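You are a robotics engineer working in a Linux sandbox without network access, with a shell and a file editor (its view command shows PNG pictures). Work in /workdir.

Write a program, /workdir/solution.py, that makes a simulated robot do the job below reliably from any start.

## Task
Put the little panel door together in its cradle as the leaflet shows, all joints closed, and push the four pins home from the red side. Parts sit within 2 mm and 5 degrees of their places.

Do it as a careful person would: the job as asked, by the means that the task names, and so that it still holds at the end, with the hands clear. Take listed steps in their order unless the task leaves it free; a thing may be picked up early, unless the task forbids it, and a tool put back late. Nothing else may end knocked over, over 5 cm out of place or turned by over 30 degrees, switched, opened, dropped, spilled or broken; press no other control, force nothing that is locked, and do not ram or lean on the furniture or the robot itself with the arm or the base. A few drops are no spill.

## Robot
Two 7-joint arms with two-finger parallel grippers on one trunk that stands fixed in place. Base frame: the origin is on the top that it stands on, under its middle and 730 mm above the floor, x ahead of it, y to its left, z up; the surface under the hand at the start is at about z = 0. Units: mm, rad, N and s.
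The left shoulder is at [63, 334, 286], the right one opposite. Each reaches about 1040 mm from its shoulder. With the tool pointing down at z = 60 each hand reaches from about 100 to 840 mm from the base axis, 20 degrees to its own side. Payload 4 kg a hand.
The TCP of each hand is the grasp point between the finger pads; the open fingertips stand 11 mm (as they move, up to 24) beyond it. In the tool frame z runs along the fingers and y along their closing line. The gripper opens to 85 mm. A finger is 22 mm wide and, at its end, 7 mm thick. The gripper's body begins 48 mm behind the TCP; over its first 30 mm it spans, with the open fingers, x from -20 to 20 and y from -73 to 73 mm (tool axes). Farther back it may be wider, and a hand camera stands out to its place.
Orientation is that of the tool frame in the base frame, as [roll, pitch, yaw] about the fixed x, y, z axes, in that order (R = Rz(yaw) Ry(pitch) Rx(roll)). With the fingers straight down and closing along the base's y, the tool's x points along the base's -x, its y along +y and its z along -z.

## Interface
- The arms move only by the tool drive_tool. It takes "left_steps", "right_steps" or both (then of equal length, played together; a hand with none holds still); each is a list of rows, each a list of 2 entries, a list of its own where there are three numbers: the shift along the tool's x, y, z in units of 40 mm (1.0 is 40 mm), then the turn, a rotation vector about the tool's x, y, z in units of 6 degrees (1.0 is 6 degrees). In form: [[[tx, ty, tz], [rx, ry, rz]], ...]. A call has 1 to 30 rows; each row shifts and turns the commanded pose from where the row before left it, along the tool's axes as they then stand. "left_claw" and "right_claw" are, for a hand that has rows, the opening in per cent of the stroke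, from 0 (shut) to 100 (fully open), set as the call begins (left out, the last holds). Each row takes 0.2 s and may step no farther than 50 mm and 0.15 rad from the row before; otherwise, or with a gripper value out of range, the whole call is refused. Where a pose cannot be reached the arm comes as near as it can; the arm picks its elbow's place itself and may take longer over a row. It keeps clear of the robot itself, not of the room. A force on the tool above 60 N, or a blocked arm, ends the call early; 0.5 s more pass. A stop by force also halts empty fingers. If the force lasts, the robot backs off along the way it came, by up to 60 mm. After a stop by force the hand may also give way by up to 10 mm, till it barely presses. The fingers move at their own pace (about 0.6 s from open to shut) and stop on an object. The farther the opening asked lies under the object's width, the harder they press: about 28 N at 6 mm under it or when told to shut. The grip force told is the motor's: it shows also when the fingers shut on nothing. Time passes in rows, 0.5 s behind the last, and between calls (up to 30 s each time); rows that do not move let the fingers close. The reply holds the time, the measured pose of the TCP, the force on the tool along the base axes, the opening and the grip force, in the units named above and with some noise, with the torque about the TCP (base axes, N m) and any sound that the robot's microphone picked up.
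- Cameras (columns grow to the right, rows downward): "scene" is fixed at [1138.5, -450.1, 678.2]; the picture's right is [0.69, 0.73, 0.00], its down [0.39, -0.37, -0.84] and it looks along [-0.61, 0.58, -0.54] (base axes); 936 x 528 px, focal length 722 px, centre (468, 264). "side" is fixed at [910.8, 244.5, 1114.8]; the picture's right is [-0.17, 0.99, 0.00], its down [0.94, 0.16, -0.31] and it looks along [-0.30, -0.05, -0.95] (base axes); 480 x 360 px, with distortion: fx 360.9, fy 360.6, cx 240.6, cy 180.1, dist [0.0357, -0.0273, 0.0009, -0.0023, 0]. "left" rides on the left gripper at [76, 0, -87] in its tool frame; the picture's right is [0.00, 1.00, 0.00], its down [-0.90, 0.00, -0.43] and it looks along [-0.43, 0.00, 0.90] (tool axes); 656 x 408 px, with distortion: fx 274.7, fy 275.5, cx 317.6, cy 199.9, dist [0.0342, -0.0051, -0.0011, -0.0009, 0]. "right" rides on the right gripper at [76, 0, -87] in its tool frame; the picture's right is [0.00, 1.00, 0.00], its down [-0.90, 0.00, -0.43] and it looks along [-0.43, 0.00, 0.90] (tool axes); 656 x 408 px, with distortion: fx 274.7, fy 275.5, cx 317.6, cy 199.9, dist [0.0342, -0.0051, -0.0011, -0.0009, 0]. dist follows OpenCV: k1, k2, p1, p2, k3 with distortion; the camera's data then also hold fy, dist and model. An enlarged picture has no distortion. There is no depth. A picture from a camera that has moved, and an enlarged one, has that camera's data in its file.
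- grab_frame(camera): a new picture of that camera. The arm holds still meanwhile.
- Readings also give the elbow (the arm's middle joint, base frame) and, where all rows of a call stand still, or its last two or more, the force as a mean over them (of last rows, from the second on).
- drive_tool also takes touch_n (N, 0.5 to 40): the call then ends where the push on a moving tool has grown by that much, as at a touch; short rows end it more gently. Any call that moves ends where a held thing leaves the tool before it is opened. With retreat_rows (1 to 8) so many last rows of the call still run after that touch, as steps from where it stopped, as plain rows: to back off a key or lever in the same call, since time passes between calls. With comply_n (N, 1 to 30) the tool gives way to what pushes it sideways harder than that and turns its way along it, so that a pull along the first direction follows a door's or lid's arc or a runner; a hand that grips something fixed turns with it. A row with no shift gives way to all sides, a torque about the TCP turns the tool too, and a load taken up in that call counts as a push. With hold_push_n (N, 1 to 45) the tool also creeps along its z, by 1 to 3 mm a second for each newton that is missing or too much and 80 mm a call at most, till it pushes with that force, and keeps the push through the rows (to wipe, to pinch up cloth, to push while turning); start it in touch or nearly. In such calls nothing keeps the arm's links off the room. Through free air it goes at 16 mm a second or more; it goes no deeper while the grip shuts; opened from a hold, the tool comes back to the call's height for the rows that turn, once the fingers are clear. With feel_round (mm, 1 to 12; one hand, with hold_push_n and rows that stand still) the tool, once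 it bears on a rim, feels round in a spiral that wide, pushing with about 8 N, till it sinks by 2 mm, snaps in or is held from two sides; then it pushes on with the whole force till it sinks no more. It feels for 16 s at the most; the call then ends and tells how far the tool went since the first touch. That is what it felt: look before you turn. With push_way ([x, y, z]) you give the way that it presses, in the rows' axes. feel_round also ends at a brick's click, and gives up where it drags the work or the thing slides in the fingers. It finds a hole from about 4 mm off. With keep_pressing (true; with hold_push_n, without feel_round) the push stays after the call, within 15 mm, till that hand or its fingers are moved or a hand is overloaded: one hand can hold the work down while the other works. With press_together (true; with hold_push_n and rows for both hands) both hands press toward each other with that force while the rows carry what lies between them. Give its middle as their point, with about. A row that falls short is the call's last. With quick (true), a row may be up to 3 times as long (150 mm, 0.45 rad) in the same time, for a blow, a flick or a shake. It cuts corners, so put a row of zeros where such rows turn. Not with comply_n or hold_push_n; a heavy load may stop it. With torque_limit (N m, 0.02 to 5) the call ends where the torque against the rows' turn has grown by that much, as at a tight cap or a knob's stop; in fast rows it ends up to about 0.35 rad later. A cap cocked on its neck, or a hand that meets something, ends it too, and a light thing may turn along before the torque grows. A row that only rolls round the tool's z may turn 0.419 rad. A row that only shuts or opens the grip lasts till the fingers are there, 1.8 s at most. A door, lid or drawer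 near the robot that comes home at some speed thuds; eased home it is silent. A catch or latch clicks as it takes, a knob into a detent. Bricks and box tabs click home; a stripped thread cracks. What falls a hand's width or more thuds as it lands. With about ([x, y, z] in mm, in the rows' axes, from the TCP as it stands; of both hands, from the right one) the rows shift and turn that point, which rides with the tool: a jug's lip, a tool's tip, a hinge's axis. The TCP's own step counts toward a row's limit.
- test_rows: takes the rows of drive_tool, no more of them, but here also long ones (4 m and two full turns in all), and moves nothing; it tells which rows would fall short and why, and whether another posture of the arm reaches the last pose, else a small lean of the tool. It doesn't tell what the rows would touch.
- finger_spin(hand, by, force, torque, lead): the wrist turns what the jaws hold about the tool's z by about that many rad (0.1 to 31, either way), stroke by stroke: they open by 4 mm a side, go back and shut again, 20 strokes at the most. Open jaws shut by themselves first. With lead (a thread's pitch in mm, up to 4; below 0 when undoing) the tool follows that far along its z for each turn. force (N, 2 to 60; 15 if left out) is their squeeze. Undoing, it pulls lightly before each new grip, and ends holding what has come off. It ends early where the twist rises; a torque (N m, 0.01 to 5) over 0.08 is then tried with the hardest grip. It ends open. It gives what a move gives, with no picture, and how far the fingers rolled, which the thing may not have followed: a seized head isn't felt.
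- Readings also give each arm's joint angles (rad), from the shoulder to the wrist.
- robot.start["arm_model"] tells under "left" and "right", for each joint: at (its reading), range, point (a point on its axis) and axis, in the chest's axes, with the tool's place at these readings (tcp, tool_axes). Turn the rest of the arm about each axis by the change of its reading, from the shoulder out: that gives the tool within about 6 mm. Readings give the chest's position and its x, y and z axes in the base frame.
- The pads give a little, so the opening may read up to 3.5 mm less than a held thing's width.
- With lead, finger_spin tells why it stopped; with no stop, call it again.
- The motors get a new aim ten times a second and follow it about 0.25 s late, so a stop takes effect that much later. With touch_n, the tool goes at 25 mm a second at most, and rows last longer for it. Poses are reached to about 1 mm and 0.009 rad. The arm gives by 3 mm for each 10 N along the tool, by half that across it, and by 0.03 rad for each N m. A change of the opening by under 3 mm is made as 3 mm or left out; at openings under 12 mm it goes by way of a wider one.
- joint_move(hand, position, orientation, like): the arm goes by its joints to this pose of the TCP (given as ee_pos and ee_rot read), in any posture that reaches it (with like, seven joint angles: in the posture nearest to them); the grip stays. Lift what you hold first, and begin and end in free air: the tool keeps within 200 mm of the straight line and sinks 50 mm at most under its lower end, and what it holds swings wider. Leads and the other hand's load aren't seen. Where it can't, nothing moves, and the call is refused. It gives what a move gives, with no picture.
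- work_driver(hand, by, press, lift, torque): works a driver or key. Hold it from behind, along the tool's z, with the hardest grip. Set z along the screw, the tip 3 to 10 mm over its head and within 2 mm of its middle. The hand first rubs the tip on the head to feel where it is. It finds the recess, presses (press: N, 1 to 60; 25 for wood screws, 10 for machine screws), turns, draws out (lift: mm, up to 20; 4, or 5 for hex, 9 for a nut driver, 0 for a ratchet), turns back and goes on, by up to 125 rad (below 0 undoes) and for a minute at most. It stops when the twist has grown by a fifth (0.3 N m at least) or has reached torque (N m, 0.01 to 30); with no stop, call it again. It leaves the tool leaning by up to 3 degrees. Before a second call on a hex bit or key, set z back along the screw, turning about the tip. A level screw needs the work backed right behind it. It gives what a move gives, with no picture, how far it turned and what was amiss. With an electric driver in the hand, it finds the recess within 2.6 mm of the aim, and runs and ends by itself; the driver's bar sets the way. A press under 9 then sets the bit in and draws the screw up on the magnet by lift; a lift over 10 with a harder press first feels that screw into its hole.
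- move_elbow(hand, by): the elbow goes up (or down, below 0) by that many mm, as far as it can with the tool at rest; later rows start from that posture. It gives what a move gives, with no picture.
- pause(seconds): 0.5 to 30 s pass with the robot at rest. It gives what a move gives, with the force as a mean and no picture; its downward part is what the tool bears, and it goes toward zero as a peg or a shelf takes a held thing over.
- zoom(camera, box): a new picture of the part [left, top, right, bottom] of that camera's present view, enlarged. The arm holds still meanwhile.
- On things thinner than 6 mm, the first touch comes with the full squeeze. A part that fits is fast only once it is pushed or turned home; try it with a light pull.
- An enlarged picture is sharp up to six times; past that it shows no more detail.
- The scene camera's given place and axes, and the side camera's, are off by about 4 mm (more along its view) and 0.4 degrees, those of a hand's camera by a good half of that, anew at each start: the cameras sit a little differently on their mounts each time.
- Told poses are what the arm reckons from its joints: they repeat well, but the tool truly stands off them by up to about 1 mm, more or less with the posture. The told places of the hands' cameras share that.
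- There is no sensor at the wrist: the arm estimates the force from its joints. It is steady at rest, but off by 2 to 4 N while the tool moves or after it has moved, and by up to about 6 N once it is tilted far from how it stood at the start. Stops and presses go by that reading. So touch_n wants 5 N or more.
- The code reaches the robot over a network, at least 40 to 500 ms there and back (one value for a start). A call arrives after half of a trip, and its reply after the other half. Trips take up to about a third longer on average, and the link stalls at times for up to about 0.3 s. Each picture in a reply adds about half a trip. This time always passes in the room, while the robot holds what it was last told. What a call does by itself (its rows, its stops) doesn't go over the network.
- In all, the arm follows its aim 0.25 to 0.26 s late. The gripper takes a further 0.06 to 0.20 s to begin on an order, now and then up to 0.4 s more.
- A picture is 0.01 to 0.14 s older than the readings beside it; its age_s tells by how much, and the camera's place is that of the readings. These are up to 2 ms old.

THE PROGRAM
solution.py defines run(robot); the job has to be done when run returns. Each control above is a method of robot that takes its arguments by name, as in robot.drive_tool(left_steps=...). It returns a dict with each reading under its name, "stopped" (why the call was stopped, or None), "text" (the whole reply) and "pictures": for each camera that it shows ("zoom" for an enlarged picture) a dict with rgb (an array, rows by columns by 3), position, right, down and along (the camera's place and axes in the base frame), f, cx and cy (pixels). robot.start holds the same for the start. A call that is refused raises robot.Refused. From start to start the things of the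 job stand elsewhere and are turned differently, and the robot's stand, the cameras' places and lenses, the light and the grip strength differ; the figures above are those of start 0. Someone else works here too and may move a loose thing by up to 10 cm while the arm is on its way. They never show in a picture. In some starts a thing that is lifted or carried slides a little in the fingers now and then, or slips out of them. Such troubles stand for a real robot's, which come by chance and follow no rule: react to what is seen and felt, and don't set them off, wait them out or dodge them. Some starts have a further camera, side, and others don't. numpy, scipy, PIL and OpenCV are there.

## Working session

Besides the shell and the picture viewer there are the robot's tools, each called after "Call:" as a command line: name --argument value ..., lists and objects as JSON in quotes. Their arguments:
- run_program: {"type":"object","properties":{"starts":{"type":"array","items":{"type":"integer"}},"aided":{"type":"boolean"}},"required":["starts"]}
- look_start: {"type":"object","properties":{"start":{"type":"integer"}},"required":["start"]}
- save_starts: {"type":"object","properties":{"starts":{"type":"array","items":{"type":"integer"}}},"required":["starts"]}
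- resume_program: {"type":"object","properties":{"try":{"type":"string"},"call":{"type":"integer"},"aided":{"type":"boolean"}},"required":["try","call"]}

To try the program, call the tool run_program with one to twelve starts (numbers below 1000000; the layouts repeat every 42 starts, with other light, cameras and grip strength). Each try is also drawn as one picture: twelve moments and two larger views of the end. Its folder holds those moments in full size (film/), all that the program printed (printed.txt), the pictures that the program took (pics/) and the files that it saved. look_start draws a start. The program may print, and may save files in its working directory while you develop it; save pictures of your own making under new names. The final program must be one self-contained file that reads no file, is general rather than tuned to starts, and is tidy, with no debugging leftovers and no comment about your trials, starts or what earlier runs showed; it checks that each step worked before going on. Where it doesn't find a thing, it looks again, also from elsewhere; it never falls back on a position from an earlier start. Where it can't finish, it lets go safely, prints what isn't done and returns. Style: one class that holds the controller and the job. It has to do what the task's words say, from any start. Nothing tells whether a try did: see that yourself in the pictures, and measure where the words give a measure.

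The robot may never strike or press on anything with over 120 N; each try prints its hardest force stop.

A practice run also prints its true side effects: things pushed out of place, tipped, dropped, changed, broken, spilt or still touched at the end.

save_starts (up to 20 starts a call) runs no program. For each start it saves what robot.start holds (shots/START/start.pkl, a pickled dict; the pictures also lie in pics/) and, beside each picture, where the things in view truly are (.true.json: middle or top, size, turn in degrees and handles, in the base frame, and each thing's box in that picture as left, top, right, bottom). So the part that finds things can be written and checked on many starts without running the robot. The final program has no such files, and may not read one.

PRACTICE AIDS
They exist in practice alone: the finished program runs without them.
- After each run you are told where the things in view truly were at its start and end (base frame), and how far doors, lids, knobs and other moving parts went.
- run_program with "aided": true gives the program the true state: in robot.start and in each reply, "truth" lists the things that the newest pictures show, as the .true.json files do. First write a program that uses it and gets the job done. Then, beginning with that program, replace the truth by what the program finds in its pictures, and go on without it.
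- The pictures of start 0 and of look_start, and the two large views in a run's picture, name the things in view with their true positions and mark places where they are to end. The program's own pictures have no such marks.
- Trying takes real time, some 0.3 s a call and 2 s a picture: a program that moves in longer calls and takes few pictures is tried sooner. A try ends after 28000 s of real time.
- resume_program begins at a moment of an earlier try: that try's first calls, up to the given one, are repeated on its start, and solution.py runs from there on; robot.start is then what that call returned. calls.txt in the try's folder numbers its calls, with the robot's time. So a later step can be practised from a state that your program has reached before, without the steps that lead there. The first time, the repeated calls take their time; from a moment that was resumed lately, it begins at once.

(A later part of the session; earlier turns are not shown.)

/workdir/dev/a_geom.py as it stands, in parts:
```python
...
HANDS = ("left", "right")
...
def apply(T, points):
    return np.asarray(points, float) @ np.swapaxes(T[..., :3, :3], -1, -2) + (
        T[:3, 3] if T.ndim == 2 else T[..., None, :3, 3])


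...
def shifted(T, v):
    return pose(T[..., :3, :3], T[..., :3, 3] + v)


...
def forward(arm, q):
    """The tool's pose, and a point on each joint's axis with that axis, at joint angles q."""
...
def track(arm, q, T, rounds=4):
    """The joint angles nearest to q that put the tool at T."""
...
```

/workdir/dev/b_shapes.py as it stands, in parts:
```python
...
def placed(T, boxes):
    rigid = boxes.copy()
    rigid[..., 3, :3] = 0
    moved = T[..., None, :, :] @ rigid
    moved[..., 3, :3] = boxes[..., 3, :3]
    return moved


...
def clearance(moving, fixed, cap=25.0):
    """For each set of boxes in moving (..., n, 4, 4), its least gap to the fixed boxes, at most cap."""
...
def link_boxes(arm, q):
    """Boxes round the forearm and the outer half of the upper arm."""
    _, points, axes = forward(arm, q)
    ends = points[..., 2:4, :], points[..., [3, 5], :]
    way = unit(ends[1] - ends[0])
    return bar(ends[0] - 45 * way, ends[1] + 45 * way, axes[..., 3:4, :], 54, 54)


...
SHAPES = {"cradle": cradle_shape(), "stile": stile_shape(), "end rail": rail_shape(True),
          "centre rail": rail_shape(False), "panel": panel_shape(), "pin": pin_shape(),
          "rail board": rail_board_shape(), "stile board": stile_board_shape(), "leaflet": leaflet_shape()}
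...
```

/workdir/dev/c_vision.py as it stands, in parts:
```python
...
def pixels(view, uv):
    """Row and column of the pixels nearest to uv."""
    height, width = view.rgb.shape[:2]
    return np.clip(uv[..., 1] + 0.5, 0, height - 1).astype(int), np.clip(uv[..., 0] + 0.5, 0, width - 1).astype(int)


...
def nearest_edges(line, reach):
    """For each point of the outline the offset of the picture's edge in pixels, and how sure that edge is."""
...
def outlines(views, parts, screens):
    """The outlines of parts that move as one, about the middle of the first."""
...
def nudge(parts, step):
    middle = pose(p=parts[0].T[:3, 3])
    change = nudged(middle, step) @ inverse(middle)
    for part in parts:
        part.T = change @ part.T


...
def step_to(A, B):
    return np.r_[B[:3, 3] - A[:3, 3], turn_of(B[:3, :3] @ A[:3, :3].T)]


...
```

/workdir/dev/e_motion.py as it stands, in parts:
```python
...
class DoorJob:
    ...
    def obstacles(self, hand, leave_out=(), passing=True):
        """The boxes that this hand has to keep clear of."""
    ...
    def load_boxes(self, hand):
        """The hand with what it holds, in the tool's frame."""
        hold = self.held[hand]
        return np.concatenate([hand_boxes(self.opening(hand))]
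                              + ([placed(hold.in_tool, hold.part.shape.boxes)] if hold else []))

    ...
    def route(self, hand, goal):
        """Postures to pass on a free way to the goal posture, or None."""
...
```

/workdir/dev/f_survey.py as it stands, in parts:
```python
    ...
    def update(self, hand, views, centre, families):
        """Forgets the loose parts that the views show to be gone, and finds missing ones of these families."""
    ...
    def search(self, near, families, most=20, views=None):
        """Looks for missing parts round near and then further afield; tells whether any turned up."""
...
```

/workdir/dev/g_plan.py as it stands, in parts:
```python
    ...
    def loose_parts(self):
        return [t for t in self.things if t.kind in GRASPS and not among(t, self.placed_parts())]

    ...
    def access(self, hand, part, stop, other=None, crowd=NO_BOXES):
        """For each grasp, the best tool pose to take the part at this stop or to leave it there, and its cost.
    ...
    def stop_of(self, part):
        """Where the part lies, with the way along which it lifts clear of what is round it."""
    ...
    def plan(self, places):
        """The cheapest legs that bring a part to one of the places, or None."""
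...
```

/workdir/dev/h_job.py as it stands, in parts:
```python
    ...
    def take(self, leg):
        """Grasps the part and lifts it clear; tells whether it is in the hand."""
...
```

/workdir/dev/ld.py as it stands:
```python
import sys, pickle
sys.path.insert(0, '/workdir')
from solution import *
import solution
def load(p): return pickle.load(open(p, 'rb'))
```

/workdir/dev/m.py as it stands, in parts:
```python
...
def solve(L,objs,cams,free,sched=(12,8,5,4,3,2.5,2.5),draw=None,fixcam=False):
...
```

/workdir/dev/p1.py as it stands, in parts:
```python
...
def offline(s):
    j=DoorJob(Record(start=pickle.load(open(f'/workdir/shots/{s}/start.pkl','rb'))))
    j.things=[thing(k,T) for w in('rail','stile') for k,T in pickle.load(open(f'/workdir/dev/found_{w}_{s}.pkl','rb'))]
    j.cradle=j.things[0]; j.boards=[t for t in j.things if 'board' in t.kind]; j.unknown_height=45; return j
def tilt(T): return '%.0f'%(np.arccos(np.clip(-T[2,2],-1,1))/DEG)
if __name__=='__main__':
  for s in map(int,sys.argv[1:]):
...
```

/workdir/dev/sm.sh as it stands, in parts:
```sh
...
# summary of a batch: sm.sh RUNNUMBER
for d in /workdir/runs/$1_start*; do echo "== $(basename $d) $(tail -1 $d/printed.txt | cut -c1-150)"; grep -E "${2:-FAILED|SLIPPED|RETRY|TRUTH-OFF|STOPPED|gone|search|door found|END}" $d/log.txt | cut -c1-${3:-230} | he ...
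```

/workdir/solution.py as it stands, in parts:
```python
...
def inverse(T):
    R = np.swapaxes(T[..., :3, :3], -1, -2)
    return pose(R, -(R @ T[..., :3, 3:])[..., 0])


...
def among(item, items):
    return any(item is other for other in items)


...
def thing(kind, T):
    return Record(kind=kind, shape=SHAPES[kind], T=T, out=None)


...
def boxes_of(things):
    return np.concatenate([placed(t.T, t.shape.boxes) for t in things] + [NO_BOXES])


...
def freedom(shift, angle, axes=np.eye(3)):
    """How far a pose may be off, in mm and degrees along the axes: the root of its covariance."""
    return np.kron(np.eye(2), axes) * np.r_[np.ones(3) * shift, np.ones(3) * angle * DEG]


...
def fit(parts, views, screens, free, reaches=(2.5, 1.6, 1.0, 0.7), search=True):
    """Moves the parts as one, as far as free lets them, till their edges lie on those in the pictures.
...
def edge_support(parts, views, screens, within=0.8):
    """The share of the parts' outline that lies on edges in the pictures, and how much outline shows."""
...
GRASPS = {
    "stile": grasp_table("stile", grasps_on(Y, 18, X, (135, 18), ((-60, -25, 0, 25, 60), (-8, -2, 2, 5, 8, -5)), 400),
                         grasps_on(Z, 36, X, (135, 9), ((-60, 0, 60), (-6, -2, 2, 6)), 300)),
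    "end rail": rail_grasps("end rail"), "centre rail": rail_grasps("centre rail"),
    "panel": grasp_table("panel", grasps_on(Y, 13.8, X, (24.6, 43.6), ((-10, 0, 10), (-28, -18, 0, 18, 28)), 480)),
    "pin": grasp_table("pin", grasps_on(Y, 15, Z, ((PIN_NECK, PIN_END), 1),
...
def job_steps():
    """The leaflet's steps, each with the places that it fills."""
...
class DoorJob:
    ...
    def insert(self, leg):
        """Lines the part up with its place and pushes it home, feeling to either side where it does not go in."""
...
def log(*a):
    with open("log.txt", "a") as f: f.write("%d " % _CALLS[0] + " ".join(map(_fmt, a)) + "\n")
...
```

View /tmp/m.jpg

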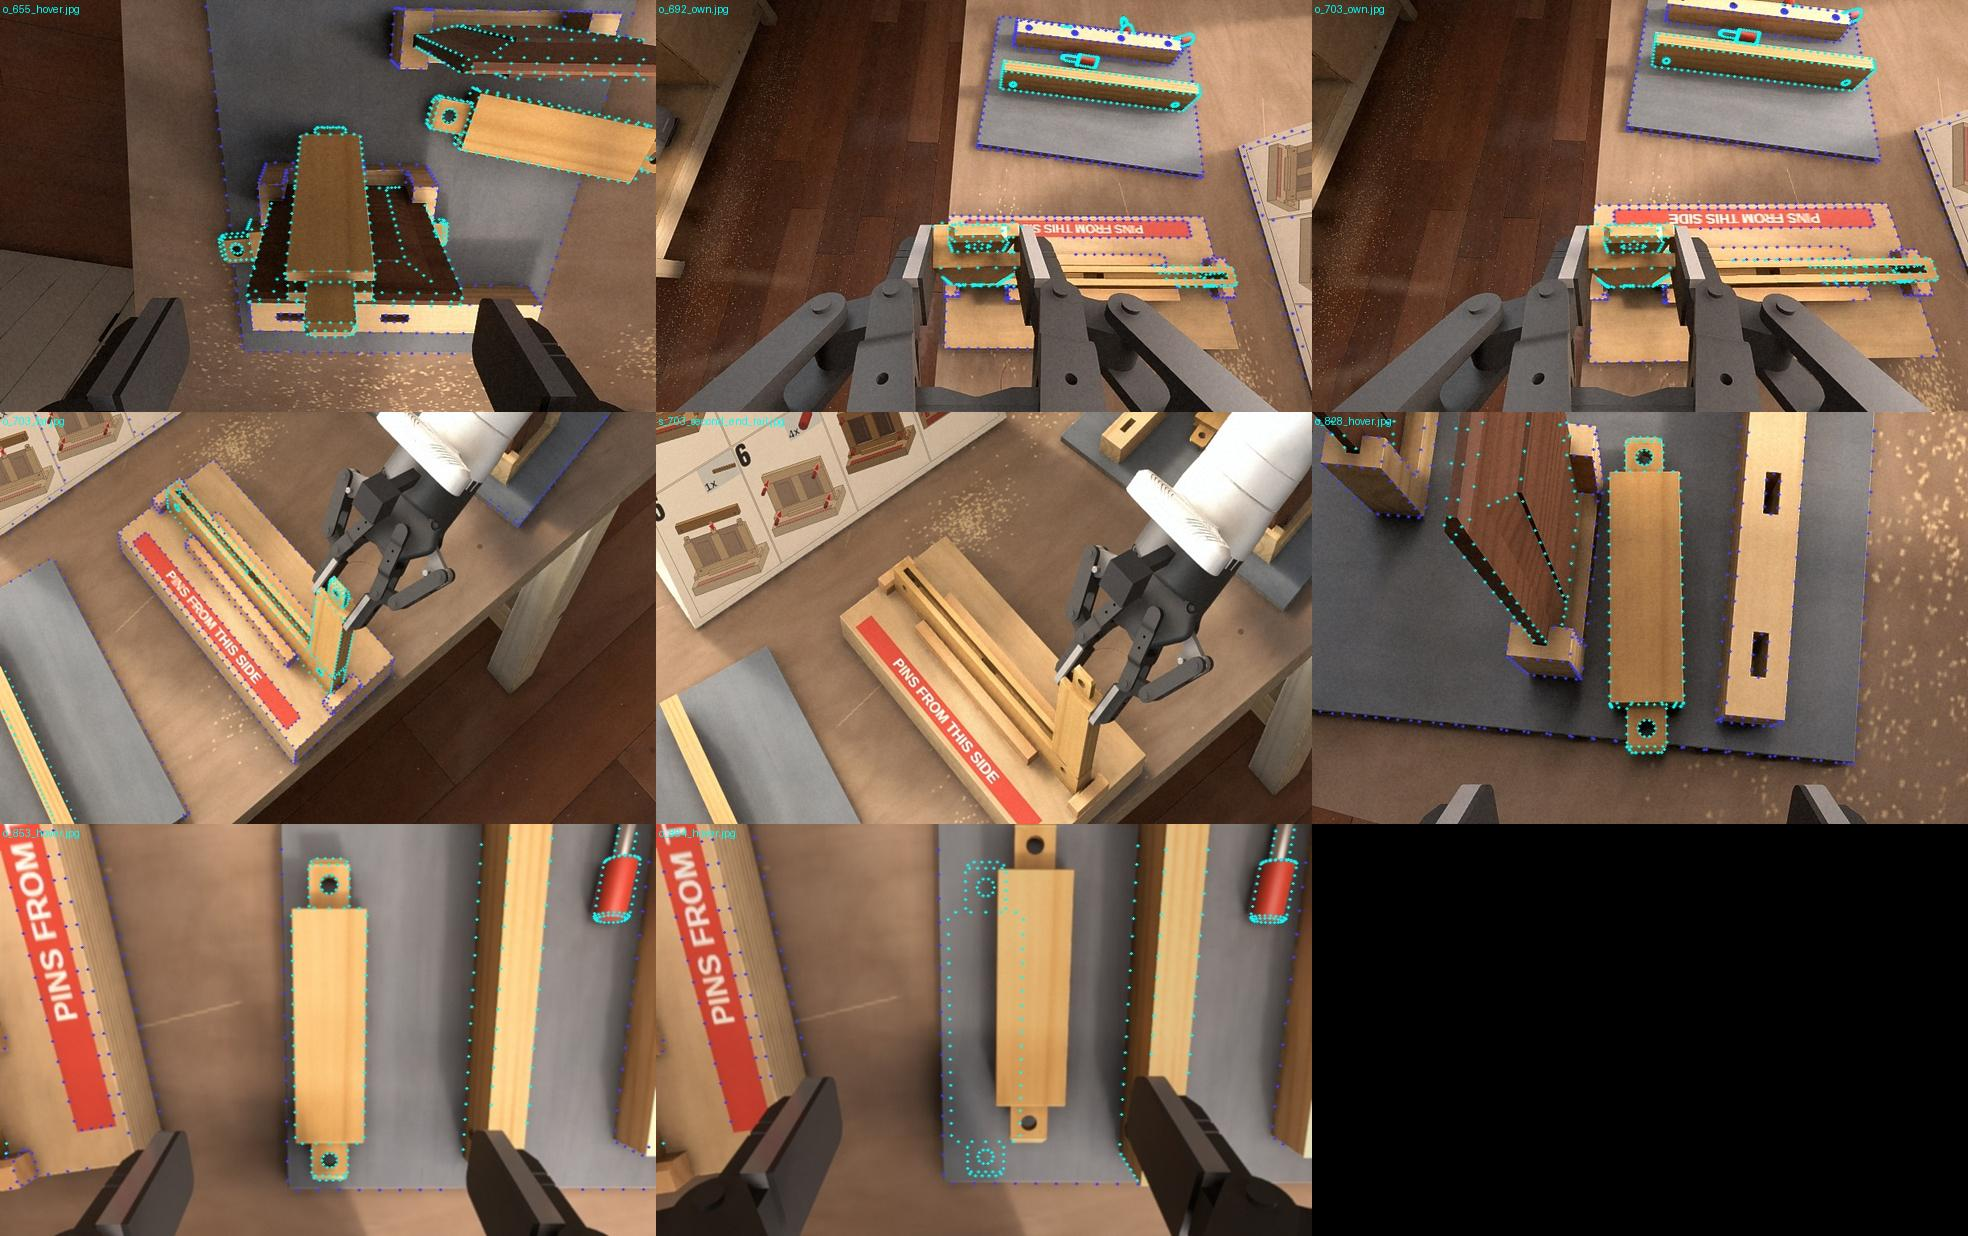

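```bash
cd /workdir && grep -n "tones\|contrast(" dev/[a-h]_*.py && cat > dev/e1.py <<'E'
# offline: along-axis residual of in-hand parts that are truly home, by estimator variant
import sys,glob,re; sys.path.insert(0,'/workdir/dev')
from ld import *
import solution as S
from scipy.ndimage import uniform_filter1d
cases=[]
for d in sorted(glob.glob('/workdir/runs/014_start*')):
    L=open(d+'/log.txt').read().split('\n'); seen=set()
    for l in L:
        m=re.match(r'(\d+)   misfit -7.00 (\S+)',l)
        if m and float(m[2])<4.5 and int(m[1])<1100:
            import os
            f='%s/sight_%03d.pkl'%(d,int(m[1]))
            if os.path.exists(f):
                c=load(f); key=(c[1],tuple(np.round(c[4][:3,3]/30)),tuple(np.round(c[4][:3,2]*3)))
                if key not in seen: seen.add(key); cases.append((d[-2:].strip('t')+':'+m[1],c))
places=[p for s in job_steps() for p in s]
def run(c):
    views,kind,T,others,tool,free=c
    views=[Record(**{**vars(v),'cache':{}}) for v in views]
    others=[thing(k,t) for k,t in others]; cr=[o for o in others if o.kind=='cradle'][0]; part=thing(kind,T)
    door=[cr]+[o for o in others if o.kind in GRASPS and min(np.linalg.norm((inverse(cr.T)@o.T)[:3,3]-p.T[:3,3]) for p in places)<4]
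    scr=lambda *x: boxes_of([o for o in others+[part] if not among(o,x)])
    for _ in range(2): S.fit(door,views[:1],scr(*door),freedom((1.5,1.5,0.7),(0.1,0.1,0.3)),search=False)
    for v in views[1:]:
        seen=[thing(p.kind,p.T) for p in door]; S.fit(seen,[v],scr(*door),freedom(2,0.15),search=False); v.T=door[0].T@inverse(seen[0].T)@v.T
    for _ in range(2): S.fit([part],views,scr(part),freedom((3,0.4,3),(0.4,2,0.4),tool[:3,:3]),search=False)
    p=(inverse(cr.T)@part.T)[:3,3]; pl=min(places,key=lambda q:np.linalg.norm(q.T[:3,3]-p))
    return np.r_[p-pl.T[:3,3],cr.T[2,3],S.edge_support([part],views,scr(part))[0],S.edge_support(door,views[:1],scr(*door))[0]]
if __name__=='__main__':
    exec(open(sys.argv[1]).read())
E
cat > /tmp/v.py <<'E'
res={}
res['log']=np.array([run(c) for n,c in cases])
MIX=np.float32([[0.35, 1, -1], [0.5, 0, 2], [0.15, -1, -1]])
@cached
def tones(view, blur): return cv2.GaussianBlur(view.rgb.astype(np.float32), (0, 0), blur) + 10
def make(size,power):
  def contrast(line, reach):
    width = max(reach * np.median(line.scale), 2.5)
    step = max(0.5, width / 20)
    offsets = step * np.arange(-np.ceil(width / step) - 3, np.ceil(width / step) + 4)
    image = tones(line.view, 0.6 * 2 ** max(0, round(np.log2(step * 1.3))))
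    grid = (line.uv[:, None, None] + line.across[:, None, None] * offsets[:, None, None]
            + line.run[:, None, None] * np.linspace(-0.4, 0.4, 5)[:, None]).astype(np.float32)
    profile = cv2.remap(image, grid.reshape(len(grid), -1, 2), None, cv2.INTER_LINEAR, borderMode=cv2.BORDER_REPLICATE)
    profile = profile.reshape(len(grid), -1, 5, 3).mean(2)**power
    rise=(profile[:, 4:] - profile[:, :-4])/uniform_filter1d(profile,size,axis=1)[:,2:-2]/power
    return offsets[2:-2], np.linalg.norm(rise@MIX * (1, 0.7, 0.7), axis=-1), width
  return contrast
for name,a in (('lin',(25,1)),('lin^2',(25,2))):
    S.contrast=make(*a); res[name]=np.array([run(c) for n,c in cases])
for i,(n,c) in enumerate(cases): print('%-8s %-11s'%(n,c[1]),' | '.join('%5.1f %5.1f'%(r[i,2],r[i,3]) for r in res.values()))
for k,r in res.items(): print(k,'mean',r.mean(0),'rms',np.sqrt((r**2).mean(0))[:4])
E
python3 dev/e1.py /tmp/v.py
```

```text
dev/c_vision.py:51:def tones(view, blur):
dev/c_vision.py:98:def contrast(line, reach):
dev/c_vision.py:103:    image = tones(line.view, 0.6 * 2 ** max(0, round(np.log2(step * 1.3))))
dev/c_vision.py:119:    offsets, strength, width = contrast(line, reach)
dev/c_vision.py:165:        offsets, strength, _ = contrast(line, 2.5 * np.percentile(spread, 80) + 1)
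dev/d_find.py:8:    light, warm, yellow = np.moveaxis(tones(view, 1.0), -1, 0)
dev/d_find.py:23:    image = tones(view, 0.8) * np.float32([1, 0.7, 0.7])
dev/d_find.py:45:    image, detector = tones(view, 0.5), cv2.createLineSegmentDetector(quant=1.5)
dev/d_find.py:240:    tone = tones(view, 0.6)[pixels(view, uv)].reshape(shown.sum(), -1, 3)
dev/d_find.py:308:    light, warm, yellow = np.moveaxis(tones(view, 1.0), -1, 0)
0:104    stile         0.2   0.5 |   0.2   0.5 |   0.1   0.5
0:134    end rail     -0.1   0.6 |  -0.1   0.6 |  -0.2   0.6
0:167    centre rail   0.2   0.2 |   0.2   0.2 |   0.2   0.2
0:200    end rail      0.8   0.4 |   0.8   0.4 |   0.6   0.4
0:231    panel         0.5   0.2 |   0.5   0.2 |   0.6   0.3
0:261    panel         0.7   0.4 |   0.7   0.5 |   0.8   0.5
0:293    stile         0.9  -0.0 |   1.0  -0.1 |   1.1  -0.2
1:109    stile         0.5  -1.5 |   0.5  -1.5 |   0.5  -1.5
1:144    end rail      0.2  -0.7 |   0.0  -0.7 |   0.0  -0.7
1:179    centre rail   0.4  -1.6 |   0.3  -1.6 |   0.4  -1.7
1:230    end rail     -0.2  -0.5 |  -0.2  -0.5 |  -0.2  -0.4
1:262    panel        -0.4  -1.1 |  -0.5  -1.1 |  -0.4  -1.1
1:293    panel         0.3  -1.3 |   0.2  -1.3 |   0.2  -1.4
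1:326    stile         0.4  -1.1 |   0.4  -1.1 |   0.4  -1.3
14:133   stile         0.7  -0.8 |   0.8  -0.8 |   0.9  -0.8
14:164   centre rail   0.6  -0.8 |  -0.3  -0.8 |   0.6  -0.8
14:215   end rail      0.6  -0.6 |   0.0  -0.7 |   0.1  -0.7
14:339   end rail     -0.2  -0.7 |  -0.2  -0.8 |  -0.0  -0.8
14:364   panel         0.7  -1.2 |   0.7  -1.4 |   1.3  -1.4
14:394   panel        -0.2  -0.8 |  -0.3  -0.8 |  -0.4  -0.8
14:441   stile         1.5  -1.1 |   1.5  -1.2 |   1.7  -1.3
2:96     stile         0.2  -0.7 |   0.2  -0.8 |   0.2  -0.8
2:129    centre rail   0.2  -0.3 |   0.3  -0.5 |   0.4  -0.6
22:100   stile         0.7   1.4 |   0.7   1.4 |   0.7   1.4
22:195   end rail      0.0  -0.0 |  -0.1   0.1 |  -0.2   0.3
22:249   end rail      3.8  -0.3 |   3.9  -0.2 |   4.1  -0.3
22:262   end rail      2.0   0.2 |   2.0   0.2 |   1.9   0.1
6:107    stile         1.9  -2.1 |   1.9  -2.1 |   1.9  -2.1
6:232    stile         1.5  -1.8 |   1.6  -1.8 |   1.6  -1.9
6:357    stile         1.7  -2.0 |   1.7  -2.0 |   1.8  -2.0
6:458    stile         2.3  -2.2 |   2.4  -2.2 |   2.4  -2.2
6:484    stile         2.0  -2.1 |   2.0  -2.1 |   2.1  -2.2
6:541    stile         1.9  -2.5 |   2.0  -2.5 |   2.1  -2.5
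6:703    end rail      3.7  -1.8 |   3.6  -1.9 |   3.4  -1.9
6:789    end rail      2.4  -2.0 |   2.5  -2.1 |   2.5  -2.2
6:820    centre rail   0.8  -2.3 |   0.8  -2.3 |   0.9  -2.4
6:922    end rail      0.3  -1.3 |   0.2  -1.3 |   0.1  -1.3
6:955    panel         0.5  -2.1 |   0.6  -2.0 |   0.7  -2.1
6:986    panel        -0.1  -2.1 |  -0.3  -2.1 |  -0.1  -2.2
6:1018   stile         3.5  -1.7 |   3.6  -1.8 |   3.7  -1.9
9:120    stile         0.8  -0.1 |   0.8  -0.1 |   0.8  -0.1
9:151    centre rail   0.5  -0.1 |   0.5  -0.1 |   0.5  -0.1
9:183    end rail      0.3  -0.4 |   0.3  -0.4 |   0.4  -0.4
9:216    end rail      0.7  -1.6 |   0.7  -1.6 |   0.7  -1.6
9:247    panel         0.3   0.0 |   0.3   0.0 |   0.4  -0.0
9:278    panel         0.7   0.1 |   0.4   0.2 |   0.1   0.2
9:310    stile         1.8  -0.2 |   2.0  -0.3 |   2.2  -0.4
log mean [ 0.03 -0.1   0.91 -0.84  0.8   0.82] rms [0.62 0.62 1.36 1.26]
lin mean [ 0.04 -0.11  0.87 -0.86  0.8   0.83] rms [0.63 0.63 1.37 1.28]
lin^2 mean [ 0.07 -0.11  0.92 -0.89  0.78  0.82] rms [0.63 0.64 1.41 1.31]
```

```bash
cd /workdir && cat > /tmp/v.py <<'E'
res={}
res['log']=np.array([run(c) for n,c in cases])
B=[]
def slope(line,offset):
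    im=tones(line.view,0.8)[...,0]
    a,b=[im[pixels(line.view,line.uv+line.across*(offset[:,None]+k))] for k in (-2,2)]
    return np.tanh((b-a)/0.25)
def make(sb,sd):
  def fit(parts, views, screens, free, reaches=(2.5, 1.6, 1.0, 0.7), search=True):
    start, prior = parts[0].T, np.linalg.inv(free @ free.T)
    for reach in reaches:
        H, g = prior.copy(), prior @ step_to(parts[0].T, start)
        for view in views:
            Hv=np.diag([0]*6+[1/sb**2,1/sd**2]); gv=np.zeros(8)
            ray=parts[0].T[:3,3]-view.T[:3,3]
            for line in outlines([view], parts, screens):
                offset, sure, width = nearest_edges(line, reach)
                weight = line.weight * sure / (1 + (3 * offset / width) ** 2) / (1 + (0.25 * line.scale) ** 2)
                J=np.c_[line.J,slope(line,offset),line.J[:,:3]@ray]
                Hv += J.T @ (J * weight[:, None]); gv += J.T @ (weight * offset)
            K=Hv[:6,6:]@np.linalg.inv(Hv[6:,6:])
            H+=Hv[:6,:6]-K@Hv[6:,:6]; g+=gv[:6]-K@gv[6:]
            if reach<0.8 and len(views)>1 and view is views[0]: B.append(np.linalg.solve(Hv+np.eye(8)*1e-3,gv)[6])
        nudge(parts, np.linalg.solve(H, g))
    return np.linalg.inv(H)
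  return fit
for name,a in (('bloom',(0.5,1e-5)),('depth',(1e-4,0.01)),('both',(0.5,0.01))):
    B.clear(); S.fit=make(*a); res[name]=np.array([run(c) for n,c in cases]); 
    if name=='bloom': bb=B[1::2]
for i,(n,c) in enumerate(cases): print('%-8s %-11s'%(n,c[1]),' | '.join('%5.1f %5.1f'%(r[i,2],r[i,3]) for r in res.values()), '%.2f'%bb[i] if len(bb)==len(cases) else '')
for k,r in res.items(): print(k,'mean',r.mean(0),'rms',np.sqrt((r**2).mean(0))[:4])
print(np.array(bb))
E
python3 dev/e1.py /tmp/v.py | grep -E "^(6|22|9:3|14:4|[a-z]|\[| )"; python3 - <<'E'
import json,glob,pickle
for s in (0,1,6,9,14,22,2):
    T={}
    for f in glob.glob(f'/workdir/shots/{s}/pics/*.true.json'):
        for t in json.load(open(f))['things']: T.setdefault(t['name'],t)
    p=pickle.load(open(f'/workdir/shots/{s}/start.pkl','rb'))['pictures']['left']
    print(s,[T[n].get('size') for n in ('door cradle','oak stile') if n in T],{k:v for k,v in p.items() if k in('f','fy','dist','cx','cy')})
E
```

```text
14:441   stile         1.5  -1.1 |   1.6  -1.4 |   1.5  -1.1 |   1.6  -1.1 -0.10
22:100   stile         0.7   1.4 |   0.8   1.4 |   0.5   1.4 |   0.6   1.4 0.17
22:195   end rail      0.0  -0.0 |   0.0   0.1 |   4.6   0.0 |   4.1   0.0 -0.34
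22:249   end rail      3.8  -0.3 |   4.0  -0.4 |   3.7  -0.3 |   3.5  -0.3 -0.29
22:262   end rail      2.0   0.2 |   1.9   0.0 |   3.3   0.1 |   3.1   0.0 -0.28
6:107    stile         1.9  -2.1 |   2.0  -2.1 |   1.9  -2.1 |   1.9  -2.1 0.20
6:232    stile         1.5  -1.8 |   1.6  -1.8 |   1.5  -1.8 |   1.5  -1.8 0.14
6:357    stile         1.7  -2.0 |   1.8  -2.0 |   1.7  -2.0 |   1.7  -2.0 0.19
6:458    stile         2.3  -2.2 |   2.4  -2.2 |   2.2  -2.2 |   2.1  -2.2 0.17
6:484    stile         2.0  -2.1 |   2.1  -2.1 |   1.7  -2.1 |   1.7  -2.1 0.14
6:541    stile         1.9  -2.5 |   1.9  -2.5 |   1.7  -2.5 |   1.6  -2.5 0.13
6:703    end rail      3.7  -1.8 |   3.7  -1.9 |   3.6  -1.9 |   3.5  -1.9 -0.04
6:789    end rail      2.4  -2.0 |   2.5  -2.0 |   2.5  -2.0 |   2.5  -2.0 0.07
6:820    centre rail   0.8  -2.3 |   0.8  -2.3 |   0.6  -2.4 |   0.6  -2.4 0.01
6:922    end rail      0.3  -1.3 |   0.3  -1.4 |   0.3  -1.3 |   0.2  -1.3 -0.28
6:955    panel         0.5  -2.1 |   0.3  -2.1 |   0.4  -2.0 |   0.1  -2.0 -0.05
6:986    panel        -0.1  -2.1 |  -0.4  -2.1 |  -0.6  -2.0 |  -0.8  -2.1 0.13
6:1018   stile         3.5  -1.7 |   3.6  -2.1 |   3.8  -1.8 |   3.7  -1.9 -0.03
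9:310    stile         1.8  -0.2 |   2.2  -0.5 |   1.8  -0.2 |   2.0  -0.2 0.03
log mean [ 0.03 -0.1   0.91 -0.84  0.8   0.82] rms [0.62 0.62 1.36 1.26]
bloom mean [ 0.08 -0.07  0.93 -0.91  0.8   0.82] rms [0.64 0.61 1.39 1.31]
depth mean [ 0.03 -0.05  1.   -0.84  0.79  0.82] rms [0.66 0.57 1.57 1.26]
both mean [ 0.03 -0.02  1.   -0.85  0.79  0.82] rms [0.65 0.54 1.51 1.26]
[ 0.05 -0.04  0.08 -0.24 -0.04 -0.11 -0.09  0.09 -0.24 -0.2  -0.49 -0.16  0.05 -0.12 -0.13  0.01  0.02  0.01 -0.12 -0.15 -0.1  -0.21 -0.07  0.17 -0.34 -0.29 -0.28  0.2   0.14  0.19  0.17  0.14  0.13
 -0.04  0.07  0.01 -0.28 -0.05  0.13 -0.03  0.11 -0.24 -0.07 -0.23  0.    0.07  0.03]
0 [[300.0, 140.0, 63.0], [270.0, 18.0, 36.0]] {'f': 274.7, 'cx': 317.6, 'cy': 199.9, 'fy': 275.5, 'dist': array([ 0.0342, -0.0051, -0.0011, -0.0009,  0.    ])}
1 [[300.0, 140.0, 63.0], [270.0, 18.0, 36.0]] {'f': 274.7, 'cx': 317.6, 'cy': 199.9, 'fy': 275.5, 'dist': array([ 0.0342, -0.0051, -0.0011, -0.0009,  0.    ])}
6 [[300.0, 140.0, 63.0], [270.0, 18.0, 36.0]] {'f': 274.7, 'cx': 317.6, 'cy': 199.9, 'fy': 275.5, 'dist': array([ 0.0342, -0.0051, -0.0011, -0.0009,  0.    ])}
9 [[300.0, 140.0, 63.0], [270.0, 18.0, 36.0]] {'f': 274.7, 'cx': 317.6, 'cy': 199.9, 'fy': 275.5, 'dist': array([ 0.0342, -0.0051, -0.0011, -0.0009,  0.    ])}
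14 [[300.0, 140.0, 63.0], [270.0, 18.0, 36.0]] {'f': 274.7, 'cx': 317.6, 'cy': 199.9, 'fy': 275.5, 'dist': array([ 0.0342, -0.0051, -0.0011, -0.0009,  0.    ])}
22 [[300.0, 140.0, 63.0], [270.0, 18.0, 36.0]] {'f': 274.7, 'cx': 317.6, 'cy': 199.9, 'fy': 275.5, 'dist': array([ 0.0342, -0.0051, -0.0011, -0.0009,  0.    ])}
2 [[300.0, 140.0, 63.0], [270.0, 18.0, 36.0]] {'f': 274.7, 'cx': 317.6, 'cy': 199.9, 'fy': 275.5, 'dist': array([ 0.0342, -0.0051, -0.0011, -0.0009,  0.    ])}
```

```bash
cd /workdir && ls runs/014_start7/ck_* runs/014_start22/ck_* | tr '\n' ' '; cat >> dev/ld.py <<'E'
solution.log=lambda *a: print(*map(solution._fmt,a)); log=solution.log
def job_at(path,start=None):
    import re
    s=int(re.search(r'start(\d+)',path)[1]); ck=load(path)
    j=DoorJob(Record(start=load(f'/workdir/shots/{s%42 if start is None else start}/start.pkl')))
    steps=j.steps
    vars(j).update(ck)
    for t in j.things: t.shape=SHAPES[t.kind]
    return j
def show(legs):
    return [(l.hand,l.part.kind,l.put.place and l.put.place.name,np.array(l.terms),l.width,l.take.tool[:3,2],l.put.tool[:3,2]) for l in legs or []]
E
cat > /tmp/t.py <<'E'
import sys,glob; sys.path.insert(0,'/workdir/dev')
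from ld import *
def probe(j,part):
    st=j.stop_of(part); log('part',part.kind,part.T[:3,3],'up',part.T[2,:3],'out',st.out,'snag',st.snag)
    log('  near',[(t.kind,float(clearance(boxes_of([part]),boxes_of([t]),60))) for t in j.things if t is not part and clearance(boxes_of([part]),boxes_of([t]),60)<40])
    for room in (0.8,-1.5,-4,-8):
        j.least_room=room; log('  room',room,[int(np.isfinite(j.access(h,part,st).cost).sum()) for h in HANDS])
    j.least_room=0.8
    allt=j.things
    for t in j.loose_parts():
        if t is not part and clearance(boxes_of([part]),boxes_of([t]),100)<90:
            j.things=[o for o in allt if o is not t]; log('  without',t.kind,t.T[:3,3],[int(np.isfinite(j.access(h,part,j.stop_of(part)).cost).sum()) for h in HANDS]); j.things=allt
j=job_at(sorted(glob.glob('/workdir/runs/014_start7/ck_*'),key=lambda f:int(f.split('_')[-1][:-4]))[0])
for p in j.loose_parts():
    if p.kind=='stile': probe(j,p)
j=job_at('/workdir/runs/014_start22/ck_280.pkl')
for p in j.loose_parts():
    if 'rail' in p.kind: probe(j,p)
E
python3 /tmp/t.py
```

```text
runs/014_start22/ck_104.pkl runs/014_start22/ck_135.pkl runs/014_start22/ck_148.pkl runs/014_start22/ck_161.pkl runs/014_start22/ck_199.pkl runs/014_start22/ck_219.pkl runs/014_start22/ck_280.pkl runs/014_start22/ck_300.pkl runs/014_start22/ck_318.pkl runs/014_start22/ck_336.pkl runs/014_start22/ck_354.pkl runs/014_start22/ck_372.pkl runs/014_start22/ck_388.pkl runs/014_start22/ck_406.pkl runs/014_start22/ck_424.pkl runs/014_start22/ck_442.pkl runs/014_start22/ck_460.pkl runs/014_start22/ck_478.pkl runs/014_start22/ck_496.pkl runs/014_start22/ck_75.pkl runs/014_start7/ck_109.pkl runs/014_start7/ck_129.pkl runs/014_start7/ck_147.pkl runs/014_start7/ck_175.pkl runs/014_start7/ck_204.pkl runs/014_start7/ck_224.pkl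 runs/014_start7/ck_239.pkl runs/014_start7/ck_255.pkl runs/014_start7/ck_292.pkl runs/014_start7/ck_66.pkl runs/014_start7/ck_88.pkl part stile [600.4 -142.5 27.8] up [0.0 -0.0 1.0] out [0.0 0.0 52.0] snag 0
  near ((stile board -0.07) (stile 13.55) (pin 2.11))
  room 0.80 (0 0)
  room -1.50 (0 0)
  room -4 (174 170)
  room -8 (182 175)
  without stile [549.2 -109.7 27.5] (182 175)
  without pin [687.9 -225.5 16.8] (0 0)
  without pin [691.3 -180.9 16.7] (0 0)
part stile [549.2 -109.7 27.5] up [0.0 -0.0 -1.0] out [0.0 0.0 52.0] snag 0
  near ((stile board -0.31) (stile 13.55) (pin 36.48))
  room 0.80 (0 0)
  room -1.50 (0 0)
  room -4 (186 166)
  room -8 (196 170)
  without stile [600.4 -142.5 27.8] (196 174)
  without pin [691.3 -180.9 16.7] (0 0)
part centre rail [707.7 217.5 44.0] up [0.2 0.9 0.2] out [0.0 0.0 124.0] snag 0
  near ((rail board -0.38) (panel 9.38) (panel 22.29))
  room 0.80 (0 0)
  room -1.50 (0 0)
  room -4 (0 0)
  room -8 (0 0)
  without panel [676.5 242.3 80.5] (88 0)
  without panel [677.8 117.7 80.9] (4 5)
```

```bash
cd /workdir && cat dev/a_geom.py | sed -n 60,168p; cat > /tmp/t.py <<'E'
import sys,glob; sys.path.insert(0,'/workdir/dev')
from ld import *
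j=job_at('/workdir/runs/014_start2/ck_149.pkl'); j.failed={h:[] for h in HANDS}
h=j.held['left']; T=h.part.T@inverse(h.in_tool); fixed=j.obstacles('left')
q,c=j.reach('left',T[None,None],fixed); print(T,q,c)
j.reading=dict(j.reading); j.reading['left_joint angles']=q[0]; j.reading['left_ee_pos']=T[:3,3]; j.reading['left_ee_rot']=Rotation.from_matrix(T[:3,:3]).as_euler('xyz'); j.reading['left_opening']=36
j.reading['right_joint angles']=[-0.328, 0.208, 0.766, 1.377, -0.145, 1.613, 0.559]; R=forward(j.arms['right'],np.array(j.reading['right_joint angles']))[0]; j.reading['right_ee_pos']=R[:3,3]; j.reading['right_ee_rot']=Rotation.from_matrix(R[:3,:3]).as_euler('xyz')
legs=j.plan([p for p in j.steps[1] if not p.part]); log(show(legs)); put=legs[0].put
arm=j.arms['left']; g=track(arm,put.q,shifted(put.tool,put.out)); fixed=j.obstacles('left'); load=j.load_boxes('left')
for n,qq in (('start',q[0]),('goal',g),('put',put.q)):
    print(n,qq,clearance(placed(forward(arm,qq)[0],load),fixed),clearance(link_boxes(arm,qq),fixed))
    for r in (70,160):
        o=track(arm,qq,shifted(forward(arm,qq)[0],r*Z)); print('  ',r,o,clearance(placed(forward(arm,o)[0],load),fixed))
print(j.route('left',g))
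E
python3 /tmp/t.py
```

```text
def frame(z, y):
    """The rotation with this z axis and with its y axis as near to y as it can be."""
    z = unit(z)
    x = unit(np.cross(y, z))
    return np.stack(np.broadcast_arrays(x, np.cross(z, x), z), -1)


def between(A, B, share):
    """The poses at these shares of the straight way from A to B."""
    share = np.asarray(share, float)[..., None]
    R = A[:3, :3] @ turn(share * turn_of(A[:3, :3].T @ B[:3, :3]))
    return pose(R, A[:3, 3] + share * (B[:3, 3] - A[:3, 3]))


def apart(A, B):
    """The distance and the angle between two poses."""
    return np.linalg.norm(A[:3, 3] - B[:3, 3]), np.linalg.norm(turn_of(A[:3, :3].T @ B[:3, :3]))


def wrap(angle):
    return (angle + np.pi) % (2 * np.pi) - np.pi


def pointing_down(yaw):
    """The tool's orientation with the fingers straight down and the camera looking toward yaw."""
    return axis_turn(Z, yaw) @ np.diag([-1.0, 1, -1])


def among(item, items):
    return any(item is other for other in items)


# ---------------------------------------------------------------- arm kinematics

def axis_turn(axis, angle):
    K = np.cross(np.eye(3), axis)
    angle = np.asarray(angle, float)[..., None, None]
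    return np.eye(3) + np.sin(angle) * K + (1 - np.cos(angle)) * (K @ K)


def arm_from_model(model, chest):
    """The arm's axes with all joints at zero, in the base frame."""
    points, axes = np.array(model["point"], float), unit(model["axis"])
    tool = pose(np.array(model["tool_axes"]).T, model["tcp"])
    for i, angle in enumerate(model["at"]):
        R = axis_turn(axes[i], -angle)
        back = pose(R, points[i] - R @ points[i])
        points[i + 1:], axes[i + 1:], tool = apply(back, points[i + 1:]), axes[i + 1:] @ R.T, back @ tool
    points, axes, tool = apply(chest, points), axes @ chest[:3, :3].T, chest @ tool
    tool[:3, :3] = Rotation.from_matrix(tool[:3, :3]).as_matrix()
    return Record(points=points, axes=axes, tool=tool, limits=np.array(model["range"], float),
                  signs=np.sign(axes[:, 1] + axes[:, 2]), shoulder=np.r_[points[0, :2], points[1, 2]],
                  upper=points[3, 2] - points[1, 2], fore=points[5, 2] - points[3, 2],
                  hand=tool[2, 3] - points[5, 2])


def forward(arm, q):
    """The tool's pose, and a point on each joint's axis with that axis, at joint angles q."""
    q = np.asarray(q, float)
    T = pose(p=np.zeros(q.shape[:-1] + (3,)))
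    points, axes = [], []
    for i in range(7):
        points.append(T[..., :3, :3] @ arm.points[i] + T[..., :3, 3])
        axes.append(T[..., :3, :3] @ arm.axes[i])
        R = axis_turn(arm.axes[i], q[..., i])
        T = T @ pose(R, arm.points[i] - R @ arm.points[i])
    return T @ arm.tool, np.stack(points, -2), np.stack(axes, -2)


def postures(arm, T, swivel):
    """Joint angles that bring the tool about to T, the elbow swung from its highest place by swivel.

    Returns them with the room that is left to the nearest joint limit, below 0 if out of reach.
    """
    swivel = np.asarray(swivel, float)[..., None]
    line = T[..., :3, 3] - arm.hand * T[..., :3, 2] - arm.shoulder
    reach = np.linalg.norm(line, axis=-1, keepdims=True)
    way = line / reach
    lean = np.clip((reach ** 2 + arm.upper ** 2 - arm.fore ** 2) / (2 * reach * arm.upper), -1, 1)
    side = unit(np.cross(Z, way))
    out = np.cos(swivel) * np.cross(way, side) + np.sin(swivel) * side
    upper = lean * way + np.sqrt(1 - lean ** 2) * out
    fore = unit(line - arm.upper * upper)
    heading = np.arctan2(upper[..., 1], upper[..., 0])
    flip = np.where(np.abs(wrap(heading - np.arctan2(way[..., 1], way[..., 0]))) > np.pi / 2, -1, 1)
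    a1, a2 = wrap(heading + (flip < 0) * np.pi), flip * np.arccos(np.clip(upper[..., 2], -1, 1))
    R = axis_turn(Z, a1) @ axis_turn(Y, a2)
    v = (fore[..., None, :] @ R)[..., 0, :]
    a3, a4 = np.arctan2(v[..., 1], v[..., 0]), np.arccos(np.clip(v[..., 2], -1, 1))
    W = np.swapaxes(R @ axis_turn(Z, a3) @ axis_turn(Y, a4), -1, -2) @ T[..., :3, :3] @ arm.tool[:3, :3].T
    flip = np.where(W[..., 0, 2] < -0.5 * np.abs(W[..., 1, 2]), -1, 1)
    a5 = np.arctan2(flip * W[..., 1, 2], flip * W[..., 0, 2])
    a6 = flip * np.arccos(np.clip(W[..., 2, 2], -1, 1))
    a7 = np.arctan2(flip * W[..., 2, 1], -flip * W[..., 2, 0])
    q = np.stack(np.broadcast_arrays(a1, a2, a3, a4, a5, a6, a7), -1) * arm.signs
    room = np.minimum(q - arm.limits[:, 0], arm.limits[:, 1] - q).min(-1)
    return q, np.minimum(room, (arm.upper + arm.fore - reach[..., 0]) / 50)


def track(arm, q, T, rounds=4):
    """The joint angles nearest to q that put the tool at T."""
    q = np.array(q, float)
    for _ in range(rounds):
        now, points, axes = forward(arm, q)
        J = np.r_[np.cross(axes, now[:3, 3] - points).T / 300, axes.T]
        error = np.r_[(T[:3, 3] - now[:3, 3]) / 300, turn_of(T[:3, :3] @ now[:3, :3].T)]
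        q += J.T @ np.linalg.solve(J @ J.T + 1e-4 * np.eye(6), error)
    return q
[[  0.71  -0.07   0.7  622.9 ]
 [ -0.04  -1.    -0.05 191.2 ]
 [  0.7    0.01  -0.71  95.3 ]
 [  0.     0.     0.     1.  ]] [[ 0.34  0.68  0.    2.13 -0.43 -0.47  0.18]] [0.]
((left end rail second end rail [0.0 0.0 0.0] 36 [0.7 -0.1 -0.7] [0.7 0.2 -0.7]))
start [ 0.34  0.68  0.    2.13 -0.43 -0.47  0.18] 16.082845647863717 25.0
   70 [ 0.45  0.51  0.14  2.09 -0.54 -0.24  0.3 ] 16.246885652268926
   160 [ 0.87  0.37  0.69  2.   -0.66  0.11  0.39] 25.0
goal [ 1.17  0.76 -0.02  1.43  0.92  1.11  1.14] 25.0 25.0
   70 [ 1.15  0.67 -0.05  1.35  0.87  1.22  1.28] 25.0
   160 [ 1.14  0.6  -0.07  1.18  0.83  1.39  1.46] 25.0
put [1.18 0.84 0.   1.47 0.96 1.03 1.04] -10.657771040426814 25.0
   70 [ 1.16  0.74 -0.03  1.42  0.91  1.13  1.17] 25.0
   160 [ 1.15  0.64 -0.06  1.29  0.85  1.29  1.35] 25.0
None
```

```bash
cd /workdir && cat > /tmp/t.py <<'E'
import sys,glob; sys.path.insert(0,'/workdir/dev')
from ld import *
places=[p for s in job_steps() for p in s]
def door_of(others):
    cr=[o for o in others if o.kind=='cradle'][0]
    d=[o for o in others if o.kind in GRASPS and min(np.linalg.norm((inverse(cr.T)@o.T)[:3,3]-p.T[:3,3]) for p in places)<6]
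    return cr,sorted(d,key=lambda o:(o.kind!='stile',o.T[2,3]))
for s,base,ns in ((0,379,(379,385,389)),(6,1166,(1166,1172,1176,1187,1191)),(14,535,(535,541,552)),(9,None,()),(0,345,(350,354))):
    if not base: continue
    _,_,_,others,_,_=load(f'/workdir/runs/014_start{s}/sight_{base}.pkl'); others=[thing(k,t) for k,t in others]; cr,door=door_of(others)
    for n in ns:
        views,kind,T,_,tool,_=load(f'/workdir/runs/014_start{s}/sight_{n}.pkl')
        pl=min(places,key=lambda q:np.linalg.norm(q.T[:3,3]-(inverse(cr.T)@T)[:3,3])); P=(door[0].T@inverse(places[0].T)@pl.T)[:3,3]; out=-cr.T[:3,1]
        scr=boxes_of([o for o in others if not among(o,door)]+[thing(kind,T)])
        r=[]
        for vs in (views[:1],views):
            seen=[thing(p.kind,p.T) for p in door]
            fit(seen,vs,scr,freedom((0.4,1.5,0.5),(2.2,0.05,0.6),cr.T[:3,:3]))
            r+=[(P-apply(seen[0].T@inverse(door[0].T),P))@out,edge_support(seen,vs,scr)[0]]
        log(s,n,'short',(T[:3,3]-P)@out,'give own',r[0],r[1],'both',r[2],r[3])
E
python3 /tmp/t.py; sed -n 1,367p dev/d_find.py | grep -n "^def \|^[A-Z_]* ="; grep -n "def loose" -A8 dev/d_find.py; sed -n 1,22p dev/a_geom.py
```

```text
0 379 short 29.06 give own 6.34 0.69 both 0.01 0.76
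0 385 short 15.61 give own 4.28 0.67 both 2.16 0.64
0 389 short -3.96 give own 4.29 0.69 both 1.77 0.64
6 1166 short 27.04 give own 0.01 0.75 both 0.01 0.75
6 1172 short 13.94 give own 5.33 0.70 both 5.33 0.70
6 1176 short -1.75 give own 9.17 0.76 both 9.17 0.76
6 1187 short 12.65 give own 4.43 0.70 both 4.35 0.68
6 1191 short -3.06 give own 11.25 0.73 both 11.25 0.73
14 535 short 28.21 give own 0.01 0.72 both 0.01 0.75
14 541 short 15.28 give own 3.67 0.70 both 2.38 0.68
14 552 short 13.40 give own 4.86 0.71 both 3.59 0.61
0 350 short 14.28 give own 0.56 0.79 both 0.33 0.77
0 354 short -2.29 give own -0.41 0.77 both -0.15 0.76
6:def colour_maps(view):
21:def edge_maps(view, blur):
37:def on_edges(view, uv, run, blur=1.5):
43:def segments(view):
53:def segments_beside(view, colour, most):
63:def rough_scores(form, poses, views, count=70, blur=1.5):
89:def colour_support(part, views, screens):
100:def distinct(form, poses, scores, most, gap):
112:STANDING = (3, 3, 0.4), (0.1, 0.1, 1.2)
113:LANDMARK_EDGES = {"cradle": (RED, [((0, -45, 40), X, 130), ((0, -65, 40), X, 130)]),
119:def find_standing(kind, views, known):
146:def lines_in_space(views, centre, radius, screens, most):
179:def poses_on_lines(kind, lines, views):
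196:def variants(part):
203:def judge(part, views, screens, within=1.2):
211:def loose(part, shift, reach):
217:def best_variant(part, views, screens):
226:def tone_step(part, view, screens, inner, outer, normal):
245:def groove_sign(part, views, screens, face, along):
253:def hole_sign(part, views, screens):
264:def identify(part, views, screens):
278:def find_bars(kind, count, views, known, centre, radius):
306:def red_spots(view):
315:def find_pins(count, views, known):
356:def find_panels(board, views, known):
211:def loose(part, shift, reach):
212-    """The freedom to shift by that much and to turn till the part's far points have moved by reach."""
213-    size = np.abs(part.shape.corners).max(0)
214-    return freedom(shift, np.minimum(reach / DEG / np.hypot(size[[1, 2, 0]], size[[2, 0, 1]]), 8), part.T[:3, :3])
215-
216-
217-def best_variant(part, views, screens):
218-    """Makes the part the variant that fits best."""
219-    options = variants(part)
"""Assembles the little panel door in its cradle and pins it from the red side.

Lengths are in mm, angles in rad, poses are 4 x 4 matrices in the robot's base frame.
"""
from collections import Counter
from itertools import combinations, product
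from types import SimpleNamespace as Record

import cv2
import numpy as np
from scipy.spatial import ConvexHull
from scipy.spatial.transform import Rotation

X, Y, Z = np.eye(3)
DEG = np.pi / 180
HANDS = ("left", "right")


# ---------------------------------------------------------------- poses

def unit(v):
    v = np.asarray(v, float)
```

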